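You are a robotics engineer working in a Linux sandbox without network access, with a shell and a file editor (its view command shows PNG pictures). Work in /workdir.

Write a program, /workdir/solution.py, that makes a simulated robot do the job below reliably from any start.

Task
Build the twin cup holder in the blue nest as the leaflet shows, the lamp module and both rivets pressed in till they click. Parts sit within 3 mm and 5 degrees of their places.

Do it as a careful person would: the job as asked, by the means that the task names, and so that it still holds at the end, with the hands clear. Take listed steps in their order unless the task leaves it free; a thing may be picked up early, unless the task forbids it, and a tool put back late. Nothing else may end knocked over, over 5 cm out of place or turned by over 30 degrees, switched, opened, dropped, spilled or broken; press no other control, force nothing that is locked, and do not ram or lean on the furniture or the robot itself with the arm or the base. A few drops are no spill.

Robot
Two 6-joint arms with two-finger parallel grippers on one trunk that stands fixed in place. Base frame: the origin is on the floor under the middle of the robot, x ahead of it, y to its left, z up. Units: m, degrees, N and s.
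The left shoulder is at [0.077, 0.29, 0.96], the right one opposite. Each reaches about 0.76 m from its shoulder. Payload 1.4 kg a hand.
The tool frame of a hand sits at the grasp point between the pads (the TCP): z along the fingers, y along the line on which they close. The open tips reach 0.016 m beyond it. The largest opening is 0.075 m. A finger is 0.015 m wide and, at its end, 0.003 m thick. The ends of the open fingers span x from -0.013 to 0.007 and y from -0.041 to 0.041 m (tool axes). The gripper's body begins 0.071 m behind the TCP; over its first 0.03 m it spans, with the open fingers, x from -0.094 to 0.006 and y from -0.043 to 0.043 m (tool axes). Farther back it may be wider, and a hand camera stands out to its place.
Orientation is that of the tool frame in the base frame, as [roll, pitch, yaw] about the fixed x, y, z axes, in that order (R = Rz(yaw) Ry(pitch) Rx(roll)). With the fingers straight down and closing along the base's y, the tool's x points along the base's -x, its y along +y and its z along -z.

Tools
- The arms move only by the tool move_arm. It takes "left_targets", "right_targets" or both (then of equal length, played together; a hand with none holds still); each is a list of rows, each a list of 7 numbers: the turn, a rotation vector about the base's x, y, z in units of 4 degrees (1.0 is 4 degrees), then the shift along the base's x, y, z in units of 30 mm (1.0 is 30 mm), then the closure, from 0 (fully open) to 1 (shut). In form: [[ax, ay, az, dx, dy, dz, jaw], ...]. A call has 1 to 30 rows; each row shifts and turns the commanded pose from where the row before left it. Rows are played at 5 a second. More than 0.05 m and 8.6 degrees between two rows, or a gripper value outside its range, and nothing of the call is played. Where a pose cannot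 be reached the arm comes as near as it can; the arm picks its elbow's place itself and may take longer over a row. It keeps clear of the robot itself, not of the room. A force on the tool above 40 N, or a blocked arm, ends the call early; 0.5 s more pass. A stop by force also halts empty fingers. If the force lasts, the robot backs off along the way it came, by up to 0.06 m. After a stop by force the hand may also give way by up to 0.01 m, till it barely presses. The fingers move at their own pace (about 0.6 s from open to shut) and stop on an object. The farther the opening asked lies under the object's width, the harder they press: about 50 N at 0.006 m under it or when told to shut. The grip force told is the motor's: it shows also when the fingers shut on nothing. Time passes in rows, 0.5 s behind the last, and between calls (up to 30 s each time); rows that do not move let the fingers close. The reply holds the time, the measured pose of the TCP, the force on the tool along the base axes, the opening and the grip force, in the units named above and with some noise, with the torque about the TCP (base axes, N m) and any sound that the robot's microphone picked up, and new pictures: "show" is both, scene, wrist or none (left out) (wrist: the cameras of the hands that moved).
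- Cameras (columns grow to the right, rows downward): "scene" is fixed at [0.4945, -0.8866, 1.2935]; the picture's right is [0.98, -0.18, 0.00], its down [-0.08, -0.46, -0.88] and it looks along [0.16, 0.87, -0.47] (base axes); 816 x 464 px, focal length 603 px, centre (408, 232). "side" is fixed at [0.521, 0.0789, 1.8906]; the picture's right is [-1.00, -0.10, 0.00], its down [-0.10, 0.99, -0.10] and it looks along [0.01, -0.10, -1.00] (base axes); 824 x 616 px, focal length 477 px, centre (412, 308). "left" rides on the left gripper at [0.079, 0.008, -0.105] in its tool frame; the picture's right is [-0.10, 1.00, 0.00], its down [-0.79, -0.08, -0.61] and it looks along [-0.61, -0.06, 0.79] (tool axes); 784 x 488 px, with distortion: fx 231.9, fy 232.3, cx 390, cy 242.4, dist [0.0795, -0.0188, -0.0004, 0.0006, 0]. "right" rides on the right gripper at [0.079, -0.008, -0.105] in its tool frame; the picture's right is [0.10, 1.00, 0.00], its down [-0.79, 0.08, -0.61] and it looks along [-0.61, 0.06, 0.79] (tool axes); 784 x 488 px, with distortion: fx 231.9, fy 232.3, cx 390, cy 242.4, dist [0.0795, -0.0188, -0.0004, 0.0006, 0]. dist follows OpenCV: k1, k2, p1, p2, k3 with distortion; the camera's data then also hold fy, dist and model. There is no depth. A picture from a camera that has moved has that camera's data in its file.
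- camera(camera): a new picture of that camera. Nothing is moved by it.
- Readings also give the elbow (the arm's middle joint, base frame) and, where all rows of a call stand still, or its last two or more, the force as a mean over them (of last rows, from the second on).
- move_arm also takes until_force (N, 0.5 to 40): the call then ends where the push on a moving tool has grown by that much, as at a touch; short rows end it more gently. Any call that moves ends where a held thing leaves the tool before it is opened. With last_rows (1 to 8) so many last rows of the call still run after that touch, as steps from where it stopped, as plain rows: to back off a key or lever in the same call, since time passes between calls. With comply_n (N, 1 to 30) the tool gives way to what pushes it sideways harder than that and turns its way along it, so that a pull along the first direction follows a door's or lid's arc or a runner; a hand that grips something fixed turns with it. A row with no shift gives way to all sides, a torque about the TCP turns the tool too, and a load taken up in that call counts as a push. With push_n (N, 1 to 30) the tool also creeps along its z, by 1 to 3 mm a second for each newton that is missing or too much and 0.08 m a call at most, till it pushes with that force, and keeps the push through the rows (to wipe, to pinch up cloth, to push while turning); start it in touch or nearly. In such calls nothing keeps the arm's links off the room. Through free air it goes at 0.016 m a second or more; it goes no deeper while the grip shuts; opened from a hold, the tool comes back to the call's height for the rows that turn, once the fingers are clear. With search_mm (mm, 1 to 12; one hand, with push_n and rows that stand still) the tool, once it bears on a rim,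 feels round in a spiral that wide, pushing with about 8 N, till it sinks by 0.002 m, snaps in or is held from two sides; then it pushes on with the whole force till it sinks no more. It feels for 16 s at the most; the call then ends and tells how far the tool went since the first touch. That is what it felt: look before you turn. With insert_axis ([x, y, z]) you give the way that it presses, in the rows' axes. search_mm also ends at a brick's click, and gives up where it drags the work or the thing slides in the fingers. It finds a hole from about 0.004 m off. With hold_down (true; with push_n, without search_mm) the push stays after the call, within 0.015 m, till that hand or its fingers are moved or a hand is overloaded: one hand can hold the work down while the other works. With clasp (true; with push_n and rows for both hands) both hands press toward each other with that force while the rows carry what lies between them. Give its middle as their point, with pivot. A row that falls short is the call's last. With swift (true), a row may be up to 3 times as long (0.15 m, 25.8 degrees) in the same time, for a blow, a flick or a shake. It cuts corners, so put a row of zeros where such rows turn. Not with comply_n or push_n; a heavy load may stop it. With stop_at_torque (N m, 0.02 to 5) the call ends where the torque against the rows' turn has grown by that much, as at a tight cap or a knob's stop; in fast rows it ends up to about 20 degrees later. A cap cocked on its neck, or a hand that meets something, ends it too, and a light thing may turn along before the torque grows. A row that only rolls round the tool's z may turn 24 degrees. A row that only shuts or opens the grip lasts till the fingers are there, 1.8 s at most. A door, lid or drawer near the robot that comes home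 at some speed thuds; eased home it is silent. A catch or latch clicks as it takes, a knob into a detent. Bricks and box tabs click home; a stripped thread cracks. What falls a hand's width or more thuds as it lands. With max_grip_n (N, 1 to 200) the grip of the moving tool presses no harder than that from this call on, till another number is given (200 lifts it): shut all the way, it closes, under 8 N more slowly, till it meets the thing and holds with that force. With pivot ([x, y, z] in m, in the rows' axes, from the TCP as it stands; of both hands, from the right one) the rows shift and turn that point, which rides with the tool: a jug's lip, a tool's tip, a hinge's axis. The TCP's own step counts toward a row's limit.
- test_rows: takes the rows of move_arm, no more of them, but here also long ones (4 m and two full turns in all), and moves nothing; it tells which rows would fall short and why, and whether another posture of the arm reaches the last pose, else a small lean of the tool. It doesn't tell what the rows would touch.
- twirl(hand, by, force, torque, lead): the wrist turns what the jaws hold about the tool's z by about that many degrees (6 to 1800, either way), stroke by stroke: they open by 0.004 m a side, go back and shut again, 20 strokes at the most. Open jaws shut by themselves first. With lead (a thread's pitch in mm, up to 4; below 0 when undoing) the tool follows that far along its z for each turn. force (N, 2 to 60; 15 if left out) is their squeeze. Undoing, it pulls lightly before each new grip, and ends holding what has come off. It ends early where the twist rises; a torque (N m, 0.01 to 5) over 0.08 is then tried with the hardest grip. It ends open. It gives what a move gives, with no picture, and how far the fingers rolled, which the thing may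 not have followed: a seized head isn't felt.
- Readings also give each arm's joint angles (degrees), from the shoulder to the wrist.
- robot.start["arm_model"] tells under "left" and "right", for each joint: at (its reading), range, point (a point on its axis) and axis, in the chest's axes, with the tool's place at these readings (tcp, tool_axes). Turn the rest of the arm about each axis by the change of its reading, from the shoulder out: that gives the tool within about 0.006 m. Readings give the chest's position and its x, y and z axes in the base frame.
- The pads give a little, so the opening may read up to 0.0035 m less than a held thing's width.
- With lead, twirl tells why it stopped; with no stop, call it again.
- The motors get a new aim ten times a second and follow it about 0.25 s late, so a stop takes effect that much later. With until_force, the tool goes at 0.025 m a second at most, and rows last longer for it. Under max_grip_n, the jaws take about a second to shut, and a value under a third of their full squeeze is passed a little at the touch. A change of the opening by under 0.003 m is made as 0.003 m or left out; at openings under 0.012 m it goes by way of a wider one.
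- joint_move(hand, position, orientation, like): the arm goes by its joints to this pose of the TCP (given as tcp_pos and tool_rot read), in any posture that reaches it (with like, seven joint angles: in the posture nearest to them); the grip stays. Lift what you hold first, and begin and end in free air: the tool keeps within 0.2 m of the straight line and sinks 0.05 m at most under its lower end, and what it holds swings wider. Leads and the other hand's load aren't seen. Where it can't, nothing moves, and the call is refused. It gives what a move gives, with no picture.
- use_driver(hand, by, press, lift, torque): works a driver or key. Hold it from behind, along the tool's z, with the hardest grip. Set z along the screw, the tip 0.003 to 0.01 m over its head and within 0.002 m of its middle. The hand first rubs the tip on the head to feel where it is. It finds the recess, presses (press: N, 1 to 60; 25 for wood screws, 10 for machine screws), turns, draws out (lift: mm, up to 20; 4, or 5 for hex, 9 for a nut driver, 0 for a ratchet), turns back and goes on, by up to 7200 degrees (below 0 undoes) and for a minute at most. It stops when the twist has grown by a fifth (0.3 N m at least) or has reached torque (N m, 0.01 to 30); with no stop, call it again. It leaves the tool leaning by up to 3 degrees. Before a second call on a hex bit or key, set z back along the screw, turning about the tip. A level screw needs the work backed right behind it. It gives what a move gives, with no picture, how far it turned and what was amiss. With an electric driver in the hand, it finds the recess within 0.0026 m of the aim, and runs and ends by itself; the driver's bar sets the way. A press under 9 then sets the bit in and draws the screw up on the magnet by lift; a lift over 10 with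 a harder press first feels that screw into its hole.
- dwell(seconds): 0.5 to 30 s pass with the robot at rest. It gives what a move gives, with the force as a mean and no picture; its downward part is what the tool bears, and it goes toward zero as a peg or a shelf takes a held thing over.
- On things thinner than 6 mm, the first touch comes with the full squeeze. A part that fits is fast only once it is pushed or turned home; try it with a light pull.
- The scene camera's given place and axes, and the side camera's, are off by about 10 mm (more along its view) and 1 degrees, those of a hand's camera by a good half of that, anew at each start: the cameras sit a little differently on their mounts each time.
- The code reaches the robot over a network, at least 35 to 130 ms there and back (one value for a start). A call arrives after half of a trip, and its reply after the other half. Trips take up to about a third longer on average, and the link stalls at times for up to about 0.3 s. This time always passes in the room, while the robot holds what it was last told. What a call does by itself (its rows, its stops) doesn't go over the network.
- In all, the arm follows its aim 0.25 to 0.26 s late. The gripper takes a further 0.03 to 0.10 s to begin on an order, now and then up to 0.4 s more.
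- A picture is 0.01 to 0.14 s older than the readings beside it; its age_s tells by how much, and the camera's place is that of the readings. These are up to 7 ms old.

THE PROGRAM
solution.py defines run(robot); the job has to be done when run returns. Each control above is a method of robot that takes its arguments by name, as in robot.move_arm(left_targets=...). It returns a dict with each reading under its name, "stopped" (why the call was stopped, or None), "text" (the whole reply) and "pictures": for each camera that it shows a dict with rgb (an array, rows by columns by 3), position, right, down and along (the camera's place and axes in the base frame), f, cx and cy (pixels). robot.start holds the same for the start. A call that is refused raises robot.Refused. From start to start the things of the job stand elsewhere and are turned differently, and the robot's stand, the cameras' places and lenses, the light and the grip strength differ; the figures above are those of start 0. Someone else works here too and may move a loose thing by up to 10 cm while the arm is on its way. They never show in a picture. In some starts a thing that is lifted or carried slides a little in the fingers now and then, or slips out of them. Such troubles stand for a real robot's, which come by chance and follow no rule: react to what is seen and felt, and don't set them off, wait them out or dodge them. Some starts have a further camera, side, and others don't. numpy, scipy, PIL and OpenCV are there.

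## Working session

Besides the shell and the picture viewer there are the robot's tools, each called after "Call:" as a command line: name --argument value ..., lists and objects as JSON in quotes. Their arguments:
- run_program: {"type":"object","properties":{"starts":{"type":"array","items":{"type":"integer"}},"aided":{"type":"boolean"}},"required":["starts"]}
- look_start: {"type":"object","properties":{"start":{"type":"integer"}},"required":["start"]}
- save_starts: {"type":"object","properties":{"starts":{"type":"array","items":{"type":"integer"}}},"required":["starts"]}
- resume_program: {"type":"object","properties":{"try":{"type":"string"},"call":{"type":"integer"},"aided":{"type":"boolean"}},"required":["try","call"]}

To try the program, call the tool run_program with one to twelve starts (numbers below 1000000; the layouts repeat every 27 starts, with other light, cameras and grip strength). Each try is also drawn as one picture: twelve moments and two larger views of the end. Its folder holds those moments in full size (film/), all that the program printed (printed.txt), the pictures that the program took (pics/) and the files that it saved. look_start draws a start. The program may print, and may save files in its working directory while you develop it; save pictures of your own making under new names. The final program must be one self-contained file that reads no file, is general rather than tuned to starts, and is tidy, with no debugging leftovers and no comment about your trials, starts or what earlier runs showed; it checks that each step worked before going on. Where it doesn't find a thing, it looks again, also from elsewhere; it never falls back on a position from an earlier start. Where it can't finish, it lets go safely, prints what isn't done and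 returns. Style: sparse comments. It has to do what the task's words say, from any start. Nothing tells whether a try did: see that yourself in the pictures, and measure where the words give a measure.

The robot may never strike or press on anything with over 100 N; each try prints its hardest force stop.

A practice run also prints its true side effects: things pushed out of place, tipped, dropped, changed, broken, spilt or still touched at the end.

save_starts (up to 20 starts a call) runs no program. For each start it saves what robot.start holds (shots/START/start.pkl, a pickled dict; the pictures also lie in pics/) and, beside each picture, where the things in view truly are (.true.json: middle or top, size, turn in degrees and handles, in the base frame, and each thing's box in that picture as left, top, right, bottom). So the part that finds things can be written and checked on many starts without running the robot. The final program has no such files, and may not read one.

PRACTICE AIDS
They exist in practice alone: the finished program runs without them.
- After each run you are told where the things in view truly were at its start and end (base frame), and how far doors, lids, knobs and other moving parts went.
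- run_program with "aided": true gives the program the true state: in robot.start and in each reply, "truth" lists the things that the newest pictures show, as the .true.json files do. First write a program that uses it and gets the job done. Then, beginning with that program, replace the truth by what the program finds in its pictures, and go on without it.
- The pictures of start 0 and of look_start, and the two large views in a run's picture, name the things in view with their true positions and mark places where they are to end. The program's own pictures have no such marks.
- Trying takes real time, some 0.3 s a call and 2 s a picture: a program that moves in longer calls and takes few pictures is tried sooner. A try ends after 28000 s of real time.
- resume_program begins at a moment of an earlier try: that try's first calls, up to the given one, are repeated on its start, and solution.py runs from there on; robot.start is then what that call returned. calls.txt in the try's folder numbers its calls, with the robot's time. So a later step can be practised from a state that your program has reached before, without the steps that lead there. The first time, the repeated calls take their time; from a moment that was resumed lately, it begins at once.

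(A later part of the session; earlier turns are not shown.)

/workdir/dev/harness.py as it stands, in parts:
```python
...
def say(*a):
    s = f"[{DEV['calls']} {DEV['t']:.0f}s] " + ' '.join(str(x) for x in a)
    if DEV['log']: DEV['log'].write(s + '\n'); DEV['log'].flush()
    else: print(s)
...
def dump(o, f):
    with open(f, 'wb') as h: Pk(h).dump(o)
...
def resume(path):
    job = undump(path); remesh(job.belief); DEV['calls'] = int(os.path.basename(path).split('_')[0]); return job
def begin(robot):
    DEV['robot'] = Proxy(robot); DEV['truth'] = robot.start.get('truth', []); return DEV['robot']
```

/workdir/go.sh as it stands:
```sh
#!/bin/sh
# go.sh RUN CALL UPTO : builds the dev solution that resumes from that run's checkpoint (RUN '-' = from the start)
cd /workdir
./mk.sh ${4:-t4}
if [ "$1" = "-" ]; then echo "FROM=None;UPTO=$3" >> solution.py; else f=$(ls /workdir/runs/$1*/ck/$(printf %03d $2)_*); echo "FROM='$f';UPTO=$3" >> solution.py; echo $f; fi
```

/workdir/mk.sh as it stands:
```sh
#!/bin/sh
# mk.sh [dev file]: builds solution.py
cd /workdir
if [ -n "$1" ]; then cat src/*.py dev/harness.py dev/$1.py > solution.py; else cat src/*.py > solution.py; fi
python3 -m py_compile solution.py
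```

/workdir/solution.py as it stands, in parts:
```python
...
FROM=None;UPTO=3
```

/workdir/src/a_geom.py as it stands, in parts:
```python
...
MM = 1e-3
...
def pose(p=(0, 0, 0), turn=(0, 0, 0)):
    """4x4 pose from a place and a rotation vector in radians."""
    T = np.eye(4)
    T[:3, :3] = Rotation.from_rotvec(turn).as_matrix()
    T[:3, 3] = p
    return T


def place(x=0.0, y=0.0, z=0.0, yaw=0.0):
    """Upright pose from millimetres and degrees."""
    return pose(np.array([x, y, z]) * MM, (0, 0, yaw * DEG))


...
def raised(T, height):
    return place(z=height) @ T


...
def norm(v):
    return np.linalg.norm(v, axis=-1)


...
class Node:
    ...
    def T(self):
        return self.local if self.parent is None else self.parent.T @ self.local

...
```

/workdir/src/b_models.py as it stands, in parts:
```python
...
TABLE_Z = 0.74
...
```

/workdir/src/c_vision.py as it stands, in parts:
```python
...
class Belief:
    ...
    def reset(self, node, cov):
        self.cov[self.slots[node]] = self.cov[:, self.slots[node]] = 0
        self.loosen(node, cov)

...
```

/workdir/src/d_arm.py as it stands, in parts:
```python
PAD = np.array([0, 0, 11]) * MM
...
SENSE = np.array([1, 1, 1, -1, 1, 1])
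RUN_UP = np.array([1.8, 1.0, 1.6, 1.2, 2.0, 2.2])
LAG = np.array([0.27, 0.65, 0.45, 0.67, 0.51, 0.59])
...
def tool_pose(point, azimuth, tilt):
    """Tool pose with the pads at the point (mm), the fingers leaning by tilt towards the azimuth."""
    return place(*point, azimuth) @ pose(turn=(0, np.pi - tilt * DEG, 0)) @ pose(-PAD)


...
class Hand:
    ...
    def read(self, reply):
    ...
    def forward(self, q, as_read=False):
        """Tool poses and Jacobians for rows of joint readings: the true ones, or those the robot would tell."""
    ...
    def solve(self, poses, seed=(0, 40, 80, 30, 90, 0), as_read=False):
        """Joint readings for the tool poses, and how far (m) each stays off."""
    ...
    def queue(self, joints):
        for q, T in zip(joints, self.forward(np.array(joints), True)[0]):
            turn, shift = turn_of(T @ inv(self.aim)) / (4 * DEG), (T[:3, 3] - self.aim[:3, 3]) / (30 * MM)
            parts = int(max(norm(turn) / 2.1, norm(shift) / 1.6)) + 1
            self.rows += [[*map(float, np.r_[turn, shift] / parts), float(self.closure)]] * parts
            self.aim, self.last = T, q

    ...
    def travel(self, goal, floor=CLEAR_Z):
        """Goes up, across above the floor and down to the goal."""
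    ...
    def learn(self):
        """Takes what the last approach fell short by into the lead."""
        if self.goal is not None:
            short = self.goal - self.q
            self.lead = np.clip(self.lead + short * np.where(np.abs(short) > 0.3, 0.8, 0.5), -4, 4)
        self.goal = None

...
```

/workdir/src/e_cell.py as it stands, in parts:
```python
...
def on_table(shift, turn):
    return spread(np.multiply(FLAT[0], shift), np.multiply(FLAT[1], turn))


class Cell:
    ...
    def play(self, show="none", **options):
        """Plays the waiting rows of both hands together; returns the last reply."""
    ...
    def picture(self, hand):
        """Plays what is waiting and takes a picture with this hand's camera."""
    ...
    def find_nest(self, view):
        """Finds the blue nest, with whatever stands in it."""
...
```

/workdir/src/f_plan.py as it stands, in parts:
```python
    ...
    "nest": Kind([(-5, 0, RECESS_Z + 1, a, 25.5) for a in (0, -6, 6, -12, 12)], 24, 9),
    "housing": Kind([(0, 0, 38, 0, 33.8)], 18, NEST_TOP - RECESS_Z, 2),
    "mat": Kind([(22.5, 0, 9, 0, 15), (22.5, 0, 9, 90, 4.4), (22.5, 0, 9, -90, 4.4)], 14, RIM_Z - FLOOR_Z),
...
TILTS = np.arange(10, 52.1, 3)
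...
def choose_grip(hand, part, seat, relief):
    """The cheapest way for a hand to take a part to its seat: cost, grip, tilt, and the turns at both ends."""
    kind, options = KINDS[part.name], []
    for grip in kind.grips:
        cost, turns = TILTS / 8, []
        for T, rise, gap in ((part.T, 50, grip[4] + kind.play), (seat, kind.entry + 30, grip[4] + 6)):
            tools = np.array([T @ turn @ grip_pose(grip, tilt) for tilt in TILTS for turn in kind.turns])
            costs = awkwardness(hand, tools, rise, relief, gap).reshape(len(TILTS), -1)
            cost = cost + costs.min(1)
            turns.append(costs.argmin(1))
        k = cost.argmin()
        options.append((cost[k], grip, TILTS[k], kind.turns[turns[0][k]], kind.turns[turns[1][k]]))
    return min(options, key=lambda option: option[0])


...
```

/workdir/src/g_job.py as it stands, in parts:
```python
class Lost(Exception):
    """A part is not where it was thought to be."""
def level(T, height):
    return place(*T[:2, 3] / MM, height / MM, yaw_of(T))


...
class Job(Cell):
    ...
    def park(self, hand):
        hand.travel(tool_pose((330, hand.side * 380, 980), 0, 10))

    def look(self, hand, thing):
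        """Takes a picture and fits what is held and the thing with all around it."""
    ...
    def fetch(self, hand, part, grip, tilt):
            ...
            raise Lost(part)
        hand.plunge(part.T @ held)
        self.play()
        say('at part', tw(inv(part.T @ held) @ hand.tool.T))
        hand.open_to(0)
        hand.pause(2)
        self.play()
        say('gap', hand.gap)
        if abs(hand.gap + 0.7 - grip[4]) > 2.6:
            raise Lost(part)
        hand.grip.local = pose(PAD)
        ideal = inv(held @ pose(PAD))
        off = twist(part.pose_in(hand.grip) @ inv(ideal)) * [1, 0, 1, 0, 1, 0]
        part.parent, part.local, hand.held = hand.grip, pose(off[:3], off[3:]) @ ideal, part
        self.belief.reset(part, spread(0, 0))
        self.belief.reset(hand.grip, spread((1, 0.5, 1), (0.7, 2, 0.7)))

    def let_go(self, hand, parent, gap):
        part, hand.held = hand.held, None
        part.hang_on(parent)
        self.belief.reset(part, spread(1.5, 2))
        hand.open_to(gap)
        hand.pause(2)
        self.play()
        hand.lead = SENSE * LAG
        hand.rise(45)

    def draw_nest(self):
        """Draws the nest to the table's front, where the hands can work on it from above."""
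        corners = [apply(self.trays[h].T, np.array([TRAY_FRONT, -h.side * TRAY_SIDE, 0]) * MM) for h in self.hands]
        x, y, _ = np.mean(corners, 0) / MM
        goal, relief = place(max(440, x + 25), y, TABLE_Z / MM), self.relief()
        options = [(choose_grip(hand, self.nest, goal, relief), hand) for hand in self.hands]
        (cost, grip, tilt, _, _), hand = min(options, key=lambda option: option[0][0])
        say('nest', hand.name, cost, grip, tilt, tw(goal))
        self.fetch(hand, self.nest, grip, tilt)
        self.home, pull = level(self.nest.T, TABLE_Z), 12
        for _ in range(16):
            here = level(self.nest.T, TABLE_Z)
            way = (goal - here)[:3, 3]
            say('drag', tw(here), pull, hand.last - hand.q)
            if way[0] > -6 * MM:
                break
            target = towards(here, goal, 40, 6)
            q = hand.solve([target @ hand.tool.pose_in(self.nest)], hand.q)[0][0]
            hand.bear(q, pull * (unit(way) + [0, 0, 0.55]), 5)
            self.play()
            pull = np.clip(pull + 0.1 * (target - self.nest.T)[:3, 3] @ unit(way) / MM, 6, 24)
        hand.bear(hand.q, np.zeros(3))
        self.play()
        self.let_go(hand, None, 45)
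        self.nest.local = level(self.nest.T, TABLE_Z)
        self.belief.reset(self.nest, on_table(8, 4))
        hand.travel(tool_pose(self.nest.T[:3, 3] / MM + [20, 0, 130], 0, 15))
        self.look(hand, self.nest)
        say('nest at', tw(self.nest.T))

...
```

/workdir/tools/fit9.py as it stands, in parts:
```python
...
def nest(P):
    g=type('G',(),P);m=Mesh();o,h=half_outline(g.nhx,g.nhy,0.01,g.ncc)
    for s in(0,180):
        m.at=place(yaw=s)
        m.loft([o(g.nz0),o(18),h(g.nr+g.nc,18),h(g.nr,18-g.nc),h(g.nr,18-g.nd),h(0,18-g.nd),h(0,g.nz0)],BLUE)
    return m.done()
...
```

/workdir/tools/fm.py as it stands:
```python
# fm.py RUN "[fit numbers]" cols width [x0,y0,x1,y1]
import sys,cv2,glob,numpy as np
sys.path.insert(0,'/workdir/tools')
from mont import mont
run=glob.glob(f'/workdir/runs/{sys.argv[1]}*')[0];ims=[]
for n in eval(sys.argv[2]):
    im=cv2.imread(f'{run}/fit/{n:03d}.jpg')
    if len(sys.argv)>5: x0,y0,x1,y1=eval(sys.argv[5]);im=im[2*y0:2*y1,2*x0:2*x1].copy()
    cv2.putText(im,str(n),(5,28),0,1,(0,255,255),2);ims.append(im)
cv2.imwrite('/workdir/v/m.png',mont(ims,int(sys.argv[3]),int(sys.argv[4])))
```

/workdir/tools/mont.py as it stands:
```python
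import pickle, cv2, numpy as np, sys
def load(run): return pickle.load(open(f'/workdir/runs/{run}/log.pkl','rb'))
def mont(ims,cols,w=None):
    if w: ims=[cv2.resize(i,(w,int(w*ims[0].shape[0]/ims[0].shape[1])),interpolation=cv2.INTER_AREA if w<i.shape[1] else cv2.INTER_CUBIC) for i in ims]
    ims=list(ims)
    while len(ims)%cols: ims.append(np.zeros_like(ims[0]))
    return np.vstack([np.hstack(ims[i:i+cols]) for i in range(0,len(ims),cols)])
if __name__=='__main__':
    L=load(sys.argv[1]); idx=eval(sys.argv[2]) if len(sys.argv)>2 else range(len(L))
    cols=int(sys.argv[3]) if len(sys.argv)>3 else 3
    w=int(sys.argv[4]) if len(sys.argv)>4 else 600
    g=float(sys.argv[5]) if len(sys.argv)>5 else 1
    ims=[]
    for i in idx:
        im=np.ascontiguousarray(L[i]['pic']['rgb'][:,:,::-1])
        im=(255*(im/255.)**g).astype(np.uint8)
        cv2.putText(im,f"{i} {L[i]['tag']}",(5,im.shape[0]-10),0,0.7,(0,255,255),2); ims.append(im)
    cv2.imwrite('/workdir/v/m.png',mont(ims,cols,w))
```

```bash
cd /workdir; python3 - <<'E'
s=open('src/g_job.py').read()
s=s.replace('''        self.home, pull = level(self.nest.T, TABLE_Z), 12
''','''        self.home, pull = level(self.nest.T, TABLE_Z), 12
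        # As it slides, the web turns square to the jaws.
        self.nest.local = self.nest.local @ place(yaw=grip[3])
''')
s=s.replace('''        self.nest.local = level(self.nest.T, TABLE_Z)
        self.belief.reset(self.nest, on_table(8, 4))
        hand.travel(tool_pose(self.nest.T[:3, 3] / MM + [20, 0, 130], 0, 15))
        self.look(hand, self.nest)
''','''        hand.travel(tool_pose(self.nest.T[:3, 3] / MM + [20, 0, 170], 0, 15))
        if not self.find_nest(self.picture(hand)):
            raise Lost(self.nest)
''')
open('src/g_job.py','w').write(s)
s=open('src/f_plan.py').read()
s=s.replace("cost, turns = TILTS / 8, []","cost, turns = TILTS / 8 + abs((grip[3] + 45) % 90 - 45) / 6, []")
open('src/f_plan.py','w').write(s)
E
./go.sh 015 6 3
```

```text
/workdir/runs/015_start2/ck/006_survey.pkl
```

Call:
resume_program --try "015_start2" --call 6

```text
start 2: the program crashed; ended at 62 s after 22 calls; force stops 0; side effects: ch housing is still touched; picture: runs/016_start2/film.png
truly, at the start (base frame, m): assembly nest middle [0.681, 0.002, 0.749], turned -106.0 degrees; holder housing middle [0.689, 0.289, 0.798], turned -90.0 degrees; trim plate middle [0.691, -0.325, 0.773], turned -96.0 degrees; well mat middle [0.555, 0.376, 0.774], turned -90.0 degrees; light ring middle [0.555, 0.265, 0.773], turned -90.0 degrees; centring finger middle [0.463, 0.38, 0.774], turned -90.0 degrees; centring finger middle [0.462, 0.325, 0.774], turned -90.0 degrees; centring finger middle [0.462, 0.27, 0.774], turned -90.0 degrees; well mat middle [0.567, -0.224, 0.774], turned -96.0 degrees; light ring middle [0.555, -0.335, 0.773], turned -96.0 degrees; centring finger middle [0.475, -0.212, 0.774], turned -96.0 degrees; centring finger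 middle [0.47, -0.267, 0.774], turned -96.0 degrees; centring finger middle [0.464, -0.321, 0.774], turned -96.0 degrees; push rivet middle [0.554, 0.179, 0.758], turned -90.0 degrees; push rivet middle [0.546, -0.42, 0.758], turned -96.0 degrees; lamp module middle [0.463, -0.387, 0.761], turned -96.0 degrees
truly, at the end (base frame, m): assembly nest middle [0.473, 0.0, 0.749], turned -89.0 degrees; holder housing middle [0.688, 0.289, 0.799], turned -90.0 degrees; trim plate middle [0.691, -0.325, 0.773], turned -96.0 degrees; well mat middle [0.555, 0.376, 0.774], turned -90.0 degrees; light ring middle [0.555, 0.265, 0.773], turned -90.0 degrees; centring finger middle [0.463, 0.38, 0.774], turned -90.0 degrees; centring finger middle [0.462, 0.325, 0.774], turned -90.0 degrees; centring finger middle [0.462, 0.27, 0.774], turned -90.0 degrees; well mat middle [0.567, -0.224, 0.774], turned -96.0 degrees; light ring middle [0.555, -0.335, 0.773], turned -96.0 degrees; centring finger middle [0.475, -0.212, 0.774], turned -96.0 degrees; centring finger middle [0.47, -0.267, 0.774], turned -96.0 degrees; centring finger middle [0.464, -0.321, 0.774], turned -96.0 degrees; push rivet middle [0.554, 0.179, 0.758], turned -90.0 degrees; push rivet middle [0.546, -0.42, 0.758], turned -96.0 degrees; lamp module middle [0.463, -0.387, 0.761], turned -96.0 degrees
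Traceback (most recent call last):
  File "solution.py", line 1253, in run
    c.install(*s);checkpoint(c,f'{k}{s[1]}')
    ~~~~~~~~~^^^^
  File "solution.py", line 1156, in install
    self.fetch(hand, part, grip, tilt)
    ~~~~~~~~~~^^^^^^^^^^^^^^^^^^^^^^^^
  File "solution.py", line 1063, in fetch
    raise Lost(part)
<run_path>.Lost: <<run_path>.Node object at 0x7fd34dce24a0>
```

```bash
cd /workdir; cat runs/016_start2/log.txt | cut -c1-200
```

```text
[6 0s] nest left 7.6099598380180495 (-5, 0, 10, 0, 25.5) 52.0 [466.17  -7.69 740.     0.     0.     0.  ]
[8 17s] fit 1 0.2s nest:657/0.03/4.8
[8 17s] fit 2 0.2s nest:764/0.73/1.9
[9 20s] fit 3 0.1s nest:776/0.66/0.5
[9 20s] fetch miss [ 0.7  -2.01  2.08] [ 0.19  1.13 -0.27 -0.07  0.54  0.6 ]
[10 22s] fit 4 0.2s nest:766/0.65/0.2
[10 22s] fetch miss [-0.   -0.65  0.4 ] [ 0.16  0.84  0.61 -0.92  0.52  0.55]
[11 24s] at part [-0.88 -0.4  -1.44  0.02 -0.28 -0.17]
[12 25s] gap 25.3
[12 25s] drag [678.83  -7.02 740.     0.     0.   -16.89] 12 [ 0.13  1.5  -0.55  0.45  0.25  0.37]
[13 27s] drag [632.39 -18.17 740.     0.     0.   -12.51] 11.351850741711209 [ 1.71 -1.14  0.78  4.02 -2.51  0.62]
[14 28s] drag [591.64 -17.87 740.     0.     0.    -7.01] 11.283174893401883 [ 2.02 -1.17  1.1   4.55 -2.02  0.37]
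[15 30s] drag [550.   -17.31 740.     0.     0.    -1.65] 11.12814955842183 [ 1.79 -1.11  1.45  4.46 -1.55  0.17]
[16 32s] drag [507.74 -15.05 740.     0.     0.    -0.71] 10.90433697745924 [ 1.64 -0.85  1.11  5.11 -1.22  0.01]
[17 33s] drag [466.91  -9.73 740.     0.     0.    -0.31] 10.790537690754649 [ 1.38 -0.87  1.39  5.5  -1.25 -0.38]
[20 41s] fit 5 0.1s nest:604/0.66/4.1
[20 41s] nest at [469.56  -5.53 740.     0.     0.    -0.02]
[20 41s] CHECKPOINT drawn
[20 41s] INSTALL housing left 5.953634580628222 (0, 0, 38, 0, 33.8) 43.0 0.0 0.0
[22 49s] fit 6 0.2s tray:12/0.33/0.7 housing:1287/0.81/0.7
[23 51s] fit 7 0.2s tray:12/0.25/0.9 housing:1285/0.80/0.9
[23 51s] fetch miss [ 1.52 -0.89  9.5 ] [ 0.22  0.81 -0.18 -0.21  0.49  0.45]
[24 54s] fit 8 0.1s tray:17/0.41/0.3 housing:1305/0.78/0.3
[24 54s] fetch miss [0.27 0.13 4.16] [ 0.21  1.22 -0.23 -0.26  0.4   0.52]
[25 56s] fit 9 0.2s tray:20/0.45/0.4 housing:1305/0.76/0.4
[25 56s] fetch miss [-1.02 -0.27 -1.7 ] [ 0.21  1.21 -0.37 -0.19  0.52  0.56]
[26 58s] fit 10 0.2s tray:17/0.41/0.3 housing:1293/0.76/0.3
[26 58s] fetch miss [1.01 0.2  1.44] [ 0.22  1.19 -0.24 -0.24  0.47  0.47]
[27 60s] at part [-0.55  0.72  0.45 -0.1   0.06 -0.19]
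[28 62s] gap 37.5
```

```bash
cd /workdir; cat > dev/t5.py <<'E'
def run(robot):
    begin(robot);c = resume(FROM)
    for hand in c.hands: hand.read(robot.start)
    h=c.hands[0];rec={}
    c.park(c.hands[1])
    V={'A':(np.array([1,1,.85,.6,.33,.14,.04,0])*22,[1,1,.55,.22,.06,0,0,0],RUN_UP),
       'B':(np.array([.6,1,1,.6,.3,.12,.04,0])*30,[.6,1,1,.6,.3,.12,.04,0],np.array([2.5,1.5,2,2,2.5,2.5])),
       'C':(np.array([1,1,.7,.35,0,0])*22,[1,1,.5,.1,0,0],RUN_UP),
       'D':(np.array([1,1,.8,.6,.42,.27,.15,.07,.02,0])*22,[1,1,.8,.6,.42,.27,.15,.07,.02,0],RUN_UP)}
    for n,(p,az,tilt) in enumerate((((690,290,870),0,43),((470,0,840),0,43),((428,25,840),-59,10),((462,325,840),90,10),((510,25,840),-30,22))):
        G=tool_pose(p,az,tilt)
        for name,(hs,ru,R) in V.items():
            h.travel(raised(G,60))
            for k in range(5):
                q=h.solve([raised(G,z) for z in hs],h.last)[0]
                d=q[-1]-h.solve([raised(G,22)],h.last)[0][0]
                s=np.where(np.abs(d)>.15,np.sign(d),SENSE)
                h.queue(q+LAG*s-np.array(ru)[:,None]*R*s);c.play()
                rec.setdefault((n,name),[]).append(((q[-1]+LAG*s-h.q)*s,(h.tool.T-G)[:3,3]*1000))
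            r=np.array([a for a,b in rec[n,name]]);m=np.array([b for a,b in rec[n,name]])
            say(n,name,d.round(1),'first',r[0],'lag',r[1:].mean(0),'sd',r[1:].std(0,ddof=1),'mm',m[1:].std(0,ddof=1))
    pickle.dump(rec,open('rec.pkl','wb'))
E
./go.sh 016 20 3 t5
```

```text
/workdir/runs/016_start2/ck/020_drawn.pkl
```

Call:
resume_program --try "016_start2" --call 20

```text
start 2: the program ran to its end; ended at 293 s after 100 calls; force stops 0; side effects: none; picture: runs/017_start2/film.png
truly, at the start (base frame, m): assembly nest middle [0.681, 0.002, 0.749], turned -106.0 degrees; holder housing middle [0.689, 0.289, 0.798], turned -90.0 degrees; trim plate middle [0.691, -0.325, 0.773], turned -96.0 degrees; well mat middle [0.555, 0.376, 0.774], turned -90.0 degrees; light ring middle [0.555, 0.265, 0.773], turned -90.0 degrees; centring finger middle [0.463, 0.38, 0.774], turned -90.0 degrees; centring finger middle [0.462, 0.325, 0.774], turned -90.0 degrees; centring finger middle [0.462, 0.27, 0.774], turned -90.0 degrees; well mat middle [0.567, -0.224, 0.774], turned -96.0 degrees; light ring middle [0.555, -0.335, 0.773], turned -96.0 degrees; centring finger middle [0.475, -0.212, 0.774], turned -96.0 degrees; centring finger middle [0.47, -0.267, 0.774], turned -96.0 degrees; centring finger middle [0.464, -0.321, 0.774], turned -96.0 degrees; push rivet middle [0.554, 0.179, 0.758], turned -90.0 degrees; push rivet middle [0.546, -0.42, 0.758], turned -96.0 degrees; lamp module middle [0.463, -0.387, 0.761], turned -96.0 degrees
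truly, at the end (base frame, m): assembly nest middle [0.473, 0.0, 0.749], turned -89.0 degrees; holder housing middle [0.689, 0.289, 0.798], turned -90.0 degrees; trim plate middle [0.691, -0.325, 0.773], turned -96.0 degrees; well mat middle [0.555, 0.376, 0.774], turned -90.0 degrees; light ring middle [0.555, 0.265, 0.773], turned -90.0 degrees; centring finger middle [0.463, 0.38, 0.774], turned -90.0 degrees; centring finger middle [0.462, 0.325, 0.774], turned -90.0 degrees; centring finger middle [0.462, 0.27, 0.774], turned -90.0 degrees; well mat middle [0.567, -0.224, 0.774], turned -96.0 degrees; light ring middle [0.555, -0.335, 0.773], turned -96.0 degrees; centring finger middle [0.475, -0.212, 0.774], turned -96.0 degrees; centring finger middle [0.47, -0.267, 0.774], turned -96.0 degrees; centring finger middle [0.464, -0.321, 0.774], turned -96.0 degrees; push rivet middle [0.554, 0.179, 0.758], turned -90.0 degrees; push rivet middle [0.546, -0.42, 0.758], turned -96.0 degrees; lamp module middle [0.463, -0.387, 0.761], turned -96.0 degrees
```

```bash
cd /workdir; cat runs/017_start2/log.txt | cut -c1-240
```

```text
[25 56s] 0 A [ 0.   0.4  4.3 -4.7  0.   0. ] first [0.4  0.42 0.29 0.79 0.79 0.56] lag [ 0.19  0.63 -0.06  0.4   0.49  0.48] sd [0.06 0.07 0.26 0.18 0.14 0.13] mm [0.37 0.47 0.92]
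[30 68s] 0 B [ 0.   0.4  4.3 -4.7  0.   0. ] first [ 0.32  0.85 -0.59 -0.16  0.64  0.73] lag [ 0.3   1.09 -0.4   0.    0.62  0.6 ] sd [0.08 0.1  0.56 0.33 0.15 0.14] mm [0.97 0.55 2.47]
[35 77s] 0 C [ 0.   0.4  4.3 -4.7  0.   0. ] first [ 0.26  0.82 -0.2   0.1   0.4   0.46] lag [ 0.19  0.84 -0.32 -0.02  0.36  0.32] sd [0.07 0.08 0.5  0.31 0.15 0.09] mm [0.95 0.49 2.26]
[40 91s] 0 D [ 0.   0.4  4.3 -4.7  0.   0. ] first [ 0.24  0.52 -0.47  0.03  0.38  0.22] lag [ 0.35  0.69 -0.51  0.04  0.68  0.6 ] sd [0.05 0.09 0.22 0.11 0.08 0.13] mm [0.79 0.47 1.39]
[45 104s] 1 A [ 0.   2.   2.1 -4.2 -0.   0. ] first [ 0.22  1.   -0.1   0.3   0.58  0.66] lag [0.2  0.93 0.15 0.59 0.58 0.49] sd [0.11 0.07 0.14 0.24 0.25 0.25] mm [0.86 0.13 0.67]
[50 116s] 1 B [ 0.   2.   2.1 -4.2 -0.   0. ] first [0.27 0.87 0.38 0.93 0.57 0.5 ] lag [0.24 0.85 0.23 0.63 0.7  0.33] sd [0.07 0.12 0.4  0.37 0.07 0.09] mm [0.86 0.43 0.82]
[55 126s] 1 C [ 0.   2.   2.1 -4.2 -0.   0. ] first [ 0.26  1.23 -0.43  0.13  0.87  0.58] lag [0.26 0.97 0.06 0.57 0.63 0.44] sd [0.1  0.18 0.24 0.37 0.14 0.05] mm [0.32 0.6  1.05]
[60 140s] 1 D [ 0.   2.   2.1 -4.2 -0.   0. ] first [0.25 0.89 0.19 0.39 0.89 0.5 ] lag [0.26 0.84 0.22 0.58 0.74 0.64] sd [0.1  0.11 0.21 0.11 0.23 0.08] mm [0.38 0.62 0.52]
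[65 154s] 2 A [ 0.   0.9  3.5 -4.4 -0.   0. ] first [0.19 0.37 0.36 0.93 0.56 0.47] lag [0.23 0.6  0.59 0.8  0.57 0.4 ] sd [0.09 0.03 0.36 0.28 0.11 0.15] mm [0.79 0.61 1.39]
[70 166s] 2 B [ 0.   0.9  3.5 -4.4 -0.   0. ] first [0.14 0.85 0.09 0.4  0.31 0.37] lag [0.18 0.84 0.15 0.43 0.4  0.36] sd [0.08 0.1  0.14 0.13 0.08 0.15] mm [0.34 0.53 0.42]
[75 176s] 2 C [ 0.   0.9  3.5 -4.4 -0.   0. ] first [ 0.19  0.84 -0.03  0.32  0.17  0.32] lag [0.21 0.77 0.12 0.44 0.48 0.5 ] sd [0.1  0.06 0.16 0.11 0.16 0.22] mm [0.25 0.72 0.29]
[80 190s] 2 D [ 0.   0.9  3.5 -4.4 -0.   0. ] first [ 0.32  0.8  -0.06  0.34  0.69  0.46] lag [ 0.27  0.66 -0.03  0.28  0.5   0.54] sd [0.1  0.13 0.35 0.18 0.13 0.17] mm [0.66 0.76 0.57]
[85 205s] 3 A [ 0.   1.5  2.9 -4.4 -0.   0. ] first [0.3  0.75 0.07 0.46 0.68 0.51] lag [0.39 0.48 0.39 0.27 0.78 0.84] sd [0.03 0.1  0.04 0.08 0.05 0.03] mm [0.25 0.12 0.57]
[90 217s] 3 B [ 0.   1.5  2.9 -4.4 -0.   0. ] first [0.41 0.47 0.37 0.49 0.88 0.62] lag [0.57 0.52 0.45 0.35 0.81 0.85] sd [0.04 0.15 0.34 0.3  0.07 0.16] mm [0.45 0.24 0.59]
[95 227s] 3 C [ 0.   1.5  2.9 -4.4 -0.   0. ] first [0.43 0.31 0.84 0.69 0.79 0.56] lag [0.61 0.61 0.16 0.06 0.74 0.9 ] sd [0.06 0.21 0.26 0.21 0.06 0.1 ] mm [0.32 0.26 0.45]
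[100 241s] 3 D [ 0.   1.5  2.9 -4.4 -0.   0. ] first [0.56 0.18 0.82 0.54 0.89 0.69] lag [0.49 0.36 0.59 0.39 0.9  0.71] sd [0.03 0.13 0.04 0.06 0.07 0.07] mm [0.16 0.13 0.85]
[105 256s] 4 A [ 0.   0.7  3.7 -4.4  0.   0. ] first [0.38 0.49 0.62 0.59 0.45 0.64] lag [0.51 0.1  1.18 1.03 0.72 0.62] sd [0.06 0.14 0.36 0.17 0.05 0.09] mm [0.9  0.84 0.9 ]
[110 268s] 4 B [ 0.   0.7  3.7 -4.4  0.   0. ] first [0.55 0.4  0.51 0.48 0.74 0.61] lag [0.56 0.33 1.01 0.72 0.77 0.75] sd [0.04 0.14 0.46 0.32 0.1  0.1 ] mm [0.67 0.32 1.59]
[115 278s] 4 C [ 0.   0.7  3.7 -4.4  0.   0. ] first [ 0.62 -0.39  2.08  1.46  0.94  0.86] lag [ 0.54 -0.06  0.76  0.5   0.68  0.76] sd [0.03 0.21 0.3  0.2  0.18 0.08] mm [0.9  0.59 2.81]
[120 292s] 4 D [ 0.   0.7  3.7 -4.4  0.   0. ] first [0.56 0.13 0.91 0.61 0.94 0.61] lag [0.52 0.08 0.68 0.37 0.68 0.72] sd [0.11 0.06 0.33 0.2  0.16 0.04] mm [0.91 0.87 1.47]
```

```bash
cd /workdir; python3 - <<'E'
s=open('src/d_arm.py').read()
s=s.replace('''            short = self.goal - self.q
            self.lead = np.clip(self.lead + short * np.where(np.abs(short) > 0.3, 0.8, 0.5), -4, 4)
''','''            miss = norm((self.forward([self.goal])[0][0] - self.tool.T)[:3, 3]) / MM
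            self.lead = np.clip(self.lead + (self.goal - self.q) * np.clip(0.3 + miss / 8, 0.4, 0.9), -5, 5)
''')
open('src/d_arm.py','w').write(s)
s=open('src/g_job.py').read()
s=s.replace('''        hand.lead = SENSE * LAG
''','''        hand.lead = hand.idle_lead
''').replace('''        hand.grip.local = pose(PAD)
''','''        hand.grip.local, hand.idle_lead = pose(PAD), hand.lead
''').replace("if abs(hand.gap + 0.7 - grip[4]) > 2.6:","if abs(hand.gap + 0.5 - grip[4]) > 3:")
open('src/g_job.py','w').write(s)
s=open('src/f_plan.py').read()
s=s.replace("(0, 0, 38, 0, 33.8)], 18","(0, 0, 38, 0, 37)], 16")
open('src/f_plan.py','w').write(s)
E
./go.sh 016 20 4
```

```text
/workdir/runs/016_start2/ck/020_drawn.pkl
```

Call:
resume_program --try "016_start2" --call 20

```text
start 2: the program ran to its end; ended at 184 s after 59 calls; force stops 0; side effects: none; picture: runs/018_start2/film.png
truly, at the start (base frame, m): assembly nest middle [0.681, 0.002, 0.749], turned -106.0 degrees; holder housing middle [0.689, 0.289, 0.798], turned -90.0 degrees; trim plate middle [0.691, -0.325, 0.773], turned -96.0 degrees; well mat middle [0.555, 0.376, 0.774], turned -90.0 degrees; light ring middle [0.555, 0.265, 0.773], turned -90.0 degrees; centring finger middle [0.463, 0.38, 0.774], turned -90.0 degrees; centring finger middle [0.462, 0.325, 0.774], turned -90.0 degrees; centring finger middle [0.462, 0.27, 0.774], turned -90.0 degrees; well mat middle [0.567, -0.224, 0.774], turned -96.0 degrees; light ring middle [0.555, -0.335, 0.773], turned -96.0 degrees; centring finger middle [0.475, -0.212, 0.774], turned -96.0 degrees; centring finger middle [0.47, -0.267, 0.774], turned -96.0 degrees; centring finger middle [0.464, -0.321, 0.774], turned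 -96.0 degrees; push rivet middle [0.554, 0.179, 0.758], turned -90.0 degrees; push rivet middle [0.546, -0.42, 0.758], turned -96.0 degrees; lamp module middle [0.463, -0.387, 0.761], turned -96.0 degrees
truly, at the end (base frame, m): assembly nest middle [0.473, 0.0, 0.749], turned -89.0 degrees; holder housing middle [0.473, 0.0, 0.784], turned -89.0 degrees; trim plate middle [0.691, -0.325, 0.773], turned -96.0 degrees; well mat middle [0.471, 0.056, 0.764], turned -89.0 degrees; light ring middle [0.555, 0.265, 0.773], turned -90.0 degrees; centring finger middle [0.463, 0.38, 0.774], turned -90.0 degrees; centring finger middle [0.462, 0.325, 0.774], turned -90.0 degrees; centring finger middle [0.471, 0.098, 0.794], turned 1.0 degrees; well mat middle [0.474, -0.057, 0.764], turned -89.0 degrees; light ring middle [0.555, -0.335, 0.773], turned -96.0 degrees; centring finger middle [0.475, -0.212, 0.774], turned -96.0 degrees; centring finger middle [0.47, -0.267, 0.774], turned -96.0 degrees; centring finger middle [0.464, -0.321, 0.774], turned -96.0 degrees; push rivet middle [0.554, 0.179, 0.758], turned -90.0 degrees; push rivet middle [0.546, -0.42, 0.758], turned -96.0 degrees; lamp module middle [0.463, -0.387, 0.761], turned -96.0 degrees
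```

```bash
cd /workdir; cat runs/018_start2/log.txt | cut -c1-240
```

```text
[20 0s] INSTALL housing left 5.75 (0, 0, 38, 0, 37) 46.0 0.0 0.0
[22 48s] fit 1 0.2s tray:4/0.00/0.4 housing:1204/0.83/0.5
[23 50s] fit 2 0.2s tray:21/0.43/0.2 housing:1240/0.77/0.2
[23 50s] fetch miss [-0.85 -0.58 -1.14] [ 0.21  0.92  0.32 -0.68  0.52  0.54]
[24 52s] at part [-0.53 -0.39 -1.14 -0.11 -0.16  0.04]
[25 54s] gap 37.3
[27 61s] fit 3 0.3s nest:97/0.01/0.4 housing:1029/0.64/1.1
[27 61s] fit 4 0.3s nest:140/0.74/2.6 housing:1027/0.65/1.0
[28 64s] fit 5 0.2s nest:86/0.93/0.3 housing:1029/0.63/0.0
[28 64s] place miss 1.48 [-0.79  1.24 11.36  0.12  0.36 -0.01] [ 0.19  0.28  0.03 -1.96  0.97  0.38] grip [ 0.55 -0.05 -0.83  0.19 -0.11 -0.16]
[29 67s] fit 6 0.2s nest:87/0.94/0.2 housing:1028/0.64/0.0
[29 67s] place miss 1.8 [-1.21  0.18 11.22  0.02  0.26 -0.34] [ 0.22  0.27 -0.09 -1.86  1.17  0.49] grip [ 0.56 -0.05 -0.84  0.19 -0.12 -0.17]
[30 69s] fit 7 0.2s nest:80/0.91/0.2 housing:1032/0.63/0.0
[30 69s] place miss 0.45 [ 0.14 -0.15 12.31 -0.05  0.08 -0.11] [ 0.24  0.26 -0.07 -1.86  1.24  0.53] grip [ 0.56 -0.05 -0.84  0.19 -0.12 -0.17]
[31 71s] plunged [ 0.52 -0.25  5.3   0.15 -0.12  0.11]
[32 72s] fit 8 0.3s nest:241/0.44/0.5 housing:918/0.69/0.0
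[32 72s] fit 9 0.3s nest:247/0.51/1.1 housing:930/0.69/0.0
[32 72s] seen [ 0.14  0.16  6.33  0.15 -0.21  0.07]
[33 76s] fit 10 0.3s nest:105/0.85/1.0 housing:1041/0.63/0.0
[34 79s] fit 11 0.2s nest:80/0.87/0.4 housing:1032/0.64/0.0
[34 79s] place miss 0.75 [ 0.38  0.41 12.18  0.29 -0.03  0.13] [ 0.23  0.22  0.04 -2.03  1.16  0.42] grip [ 0.58 -0.05 -0.86  0.19 -0.13 -0.17]
[35 80s] plunged [ 0.56  0.01  6.19  0.48 -0.33  0.25]
[36 81s] fit 12 0.3s nest:216/0.55/0.6 housing:964/0.67/0.0
[36 81s] seen [ 0.43  0.23  6.86  0.4  -0.33  0.23]
[37 85s] fit 13 0.2s nest:104/0.79/0.4 housing:1038/0.63/0.0
[38 88s] fit 14 0.3s nest:81/0.88/0.2 housing:1037/0.64/0.0
[38 88s] place miss 0.51 [-0.18 -0.04 11.77 -0.05  0.08 -0.18] [ 0.18  0.05  0.16 -2.02  1.05  0.46] grip [ 0.58 -0.05 -0.86  0.19 -0.14 -0.17]
[39 89s] plunged [-0.37  0.07 -0.27 -0.05  0.08 -0.18]
[40 90s] fit 15 0.3s nest:314/0.60/0.2 housing:888/0.69/0.0
[40 90s] seen [-0.31  0.07 -0.35 -0.05  0.08 -0.13]
[42 94s] fit 16 0.2s nest:42/0.41/0.4 housing:1227/0.78/1.4
[42 94s] RESULT housing [ 0.1   0.89 -0.1  -0.27  0.03 -0.22]
[42 94s] CHECKPOINT 0housing
[42 94s] INSTALL mat left 4.25 (22.5, 0, 9, 0, 15) 34.0 0.0 0.0
[44 101s] fit 17 0.2s tray:272/0.79/2.7 mat:193/0.91/2.0 ring:333/0.68/2.6 rivet:27/0.78/3.3
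[45 103s] fit 18 0.2s tray:256/0.77/0.6 mat:278/0.84/0.3 ring:310/0.64/0.4 rivet:15/0.69/0.5
[45 103s] fetch miss [-0.14 -0.44 -1.64] [ 0.26  0.83  0.41 -0.66  0.52  0.46]
[46 105s] at part [-0.56 -0.84 -0.48  0.07  0.01 -0.  ]
[47 106s] gap 12.200000000000001
[48 112s] fit 19 0.2s nest:4/0.00/1.7 housing:994/0.24/1.6 mat:226/0.25/0.5
[48 112s] fit 20 0.2s nest:3/0.00/1.8 housing:958/0.79/1.8 mat:222/0.25/0.4
[49 115s] fit 21 0.3s nest:12/0.00/0.3 housing:1177/0.75/0.3 mat:212/0.24/0.0
[49 115s] place miss 0.98 [-0.79 -0.79 56.53  0.11  0.12  0.05] [ 0.21  0.73  0.52 -0.89  0.51  0.39] grip [-0.13 -0.06  0.26  0.06 -0.14 -0.05]
[50 118s] fit 22 0.3s nest:9/0.11/0.5 housing:1138/0.75/0.5 mat:211/0.26/0.1
[50 118s] place miss 1.17 [-0.35  0.84 57.15  0.07 -0.08  0.05] [ 0.22  0.78  0.39 -0.78  0.5   0.42] grip [-0.15 -0.05  0.31  0.04 -0.18 -0.01]
[51 120s] fit 23 0.2s nest:9/0.28/0.3 housing:1139/0.75/0.3 mat:212/0.27/0.0
[51 120s] place miss 0.96 [ 0.91 -0.19 57.55  0.    0.01  0.06] [ 0.25  0.74  0.51 -0.87  0.5   0.41] grip [-0.15 -0.05  0.29  0.04 -0.18  0.01]
[52 123s] plunged [-0.59  0.35 -0.39  0.    0.01  0.06]
[53 124s] fit 24 0.3s nest:196/0.44/0.7 housing:921/0.69/0.3
[53 124s] seen [-0.19  0.34 -0.21 -0.01  0.01  0.04]
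[55 127s] fit 25 0.3s nest:69/0.27/1.5 mat:82/0.89/1.3 housing:1284/0.73/1.5
[55 127s] RESULT mat [-0.69  0.7  -0.42 -0.36 -0.57  0.43]
[55 127s] CHECKPOINT 1mat
[55 127s] INSTALL mat right 4.25 (22.5, 0, 9, 0, 15) 34.0 0.0 0.0
[57 133s] fit 26 0.2s tray:204/0.81/2.7 mat:199/0.79/1.8 ring:309/0.67/2.0 rivet:22/0.78/2.3 plate:449/0.68/2.6
[58 135s] fit 27 0.2s tray:191/0.76/0.5 mat:226/0.76/0.5 ring:278/0.71/0.4 rivet:7/0.75/0.4 finger:29/0.60/0.5 finger:87/0.97/0.5 plate:409/0.68/0.5
[58 135s] fetch miss [1.09 0.48 0.6 ] [ 0.26  0.92  0.55 -0.68  0.63  0.42]
[59 137s] at part [ 0.29  0.5   0.31 -0.31  0.09  0.01]
[60 138s] gap 12.200000000000001
[61 144s] fit 28 0.3s nest:110/0.50/2.1 mat:20/0.80/3.3 housing:1045/0.74/2.2 mat:193/0.37/0.2
[62 146s] fit 29 0.2s nest:161/0.56/0.3 housing:1047/0.74/0.3 mat:196/0.32/0.1
[62 146s] place miss 1.37 [ 0.99  0.29 57.09 -0.46  0.14  0.1 ] [ 0.28  0.55  0.99 -1.07  0.59  0.42] grip [ 0.06 -0.01  0.39  0.1   0.75 -0.08]
[63 149s] fit 30 0.2s nest:169/0.59/0.4 housing:1029/0.73/0.4 mat:197/0.36/0.0
[63 149s] place miss 0.87 [ 0.5  -0.96 57.03 -0.   -0.02 -0.04] [ 0.31  0.53  0.99 -1.06  0.6   0.42] grip [ 0.05 -0.01  0.43  0.09  0.76 -0.08]
[64 151s] plunged [-0.36 -0.5  -0.47 -0.   -0.02  0.06]
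[65 152s] fit 31 0.2s nest:467/0.59/0.7 housing:515/0.68/0.7
[65 152s] seen [-0.08 -1.06 -0.15  0.01 -0.07 -0.02]
[67 156s] fit 32 0.3s nest:433/0.57/2.6 housing:943/0.68/2.6 mat:5/1.00/3.4
[67 156s] RESULT mat [ 0.34 -1.26  0.68  0.11 -0.4  -0.13]
[67 156s] CHECKPOINT 2mat
[67 156s] INSTALL finger left 1.25 (0, 0, 36, -90, 10) 10.0 0.0 0.0
[69 162s] fit 33 0.2s tray:256/0.88/2.5 ring:314/0.78/2.1 rivet:35/0.90/2.3 finger:73/0.58/2.0 finger:79/0.73/1.9
[70 164s] fit 34 0.2s tray:254/0.86/0.4 ring:341/0.73/0.3 rivet:36/0.82/0.3 finger:86/0.53/0.2 finger:96/0.71/0.2
[70 164s] fetch miss [-0.9  -1.2  -1.19] [ 0.13  0.73  0.43 -0.58  0.51  0.34]
[71 166s] at part [-1.    0.54 -0.96  0.01  0.13 -0.09]
[72 167s] gap 9.0
[74 175s] fit 35 0.3s nest:262/0.32/3.0 mat:67/1.00/3.3 housing:993/0.85/3.1 mat:41/0.95/2.9 finger:79/0.81/1.0
[75 177s] fit 36 0.3s nest:274/0.33/0.4 mat:72/0.99/0.3 housing:1036/0.86/0.4 mat:39/0.99/0.4 finger:85/0.78/0.1
[75 177s] place miss 0.69 [ 0.44 -0.23 38.71 -0.1   0.02  0.1 ] [ 0.19  0.79  0.47 -0.6   0.57  0.31] grip [-0.18 -0.14  0.16  0.14 -1.02  0.02]
[76 179s] plunged [ 0.28 -0.64  0.2   0.   -0.08  0.12]
[77 180s] fit 37 0.3s nest:292/0.20/0.1 mat:73/0.97/0.1 housing:1120/0.82/0.1 mat:30/0.97/0.3 finger:52/0.66/0.0
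[77 180s] seen [ 0.18 -0.75  0.41  0.02 -0.1  -0.  ]
[79 184s] fit 38 0.3s nest:279/0.36/1.6 mat:70/0.98/1.5 finger:75/0.69/1.6 housing:1094/0.84/1.6 mat:40/0.99/1.7
[79 184s] RESULT finger [ 0.15 -0.42  0.65 -0.62  0.04 -0.5 ]
[79 184s] CHECKPOINT 3finger
```

```bash
cd /workdir; python3 tools/fm.py 018 "[7,21,30,36]" 2 900 "[140,0,640,300]"
```

```text
(no output)
```

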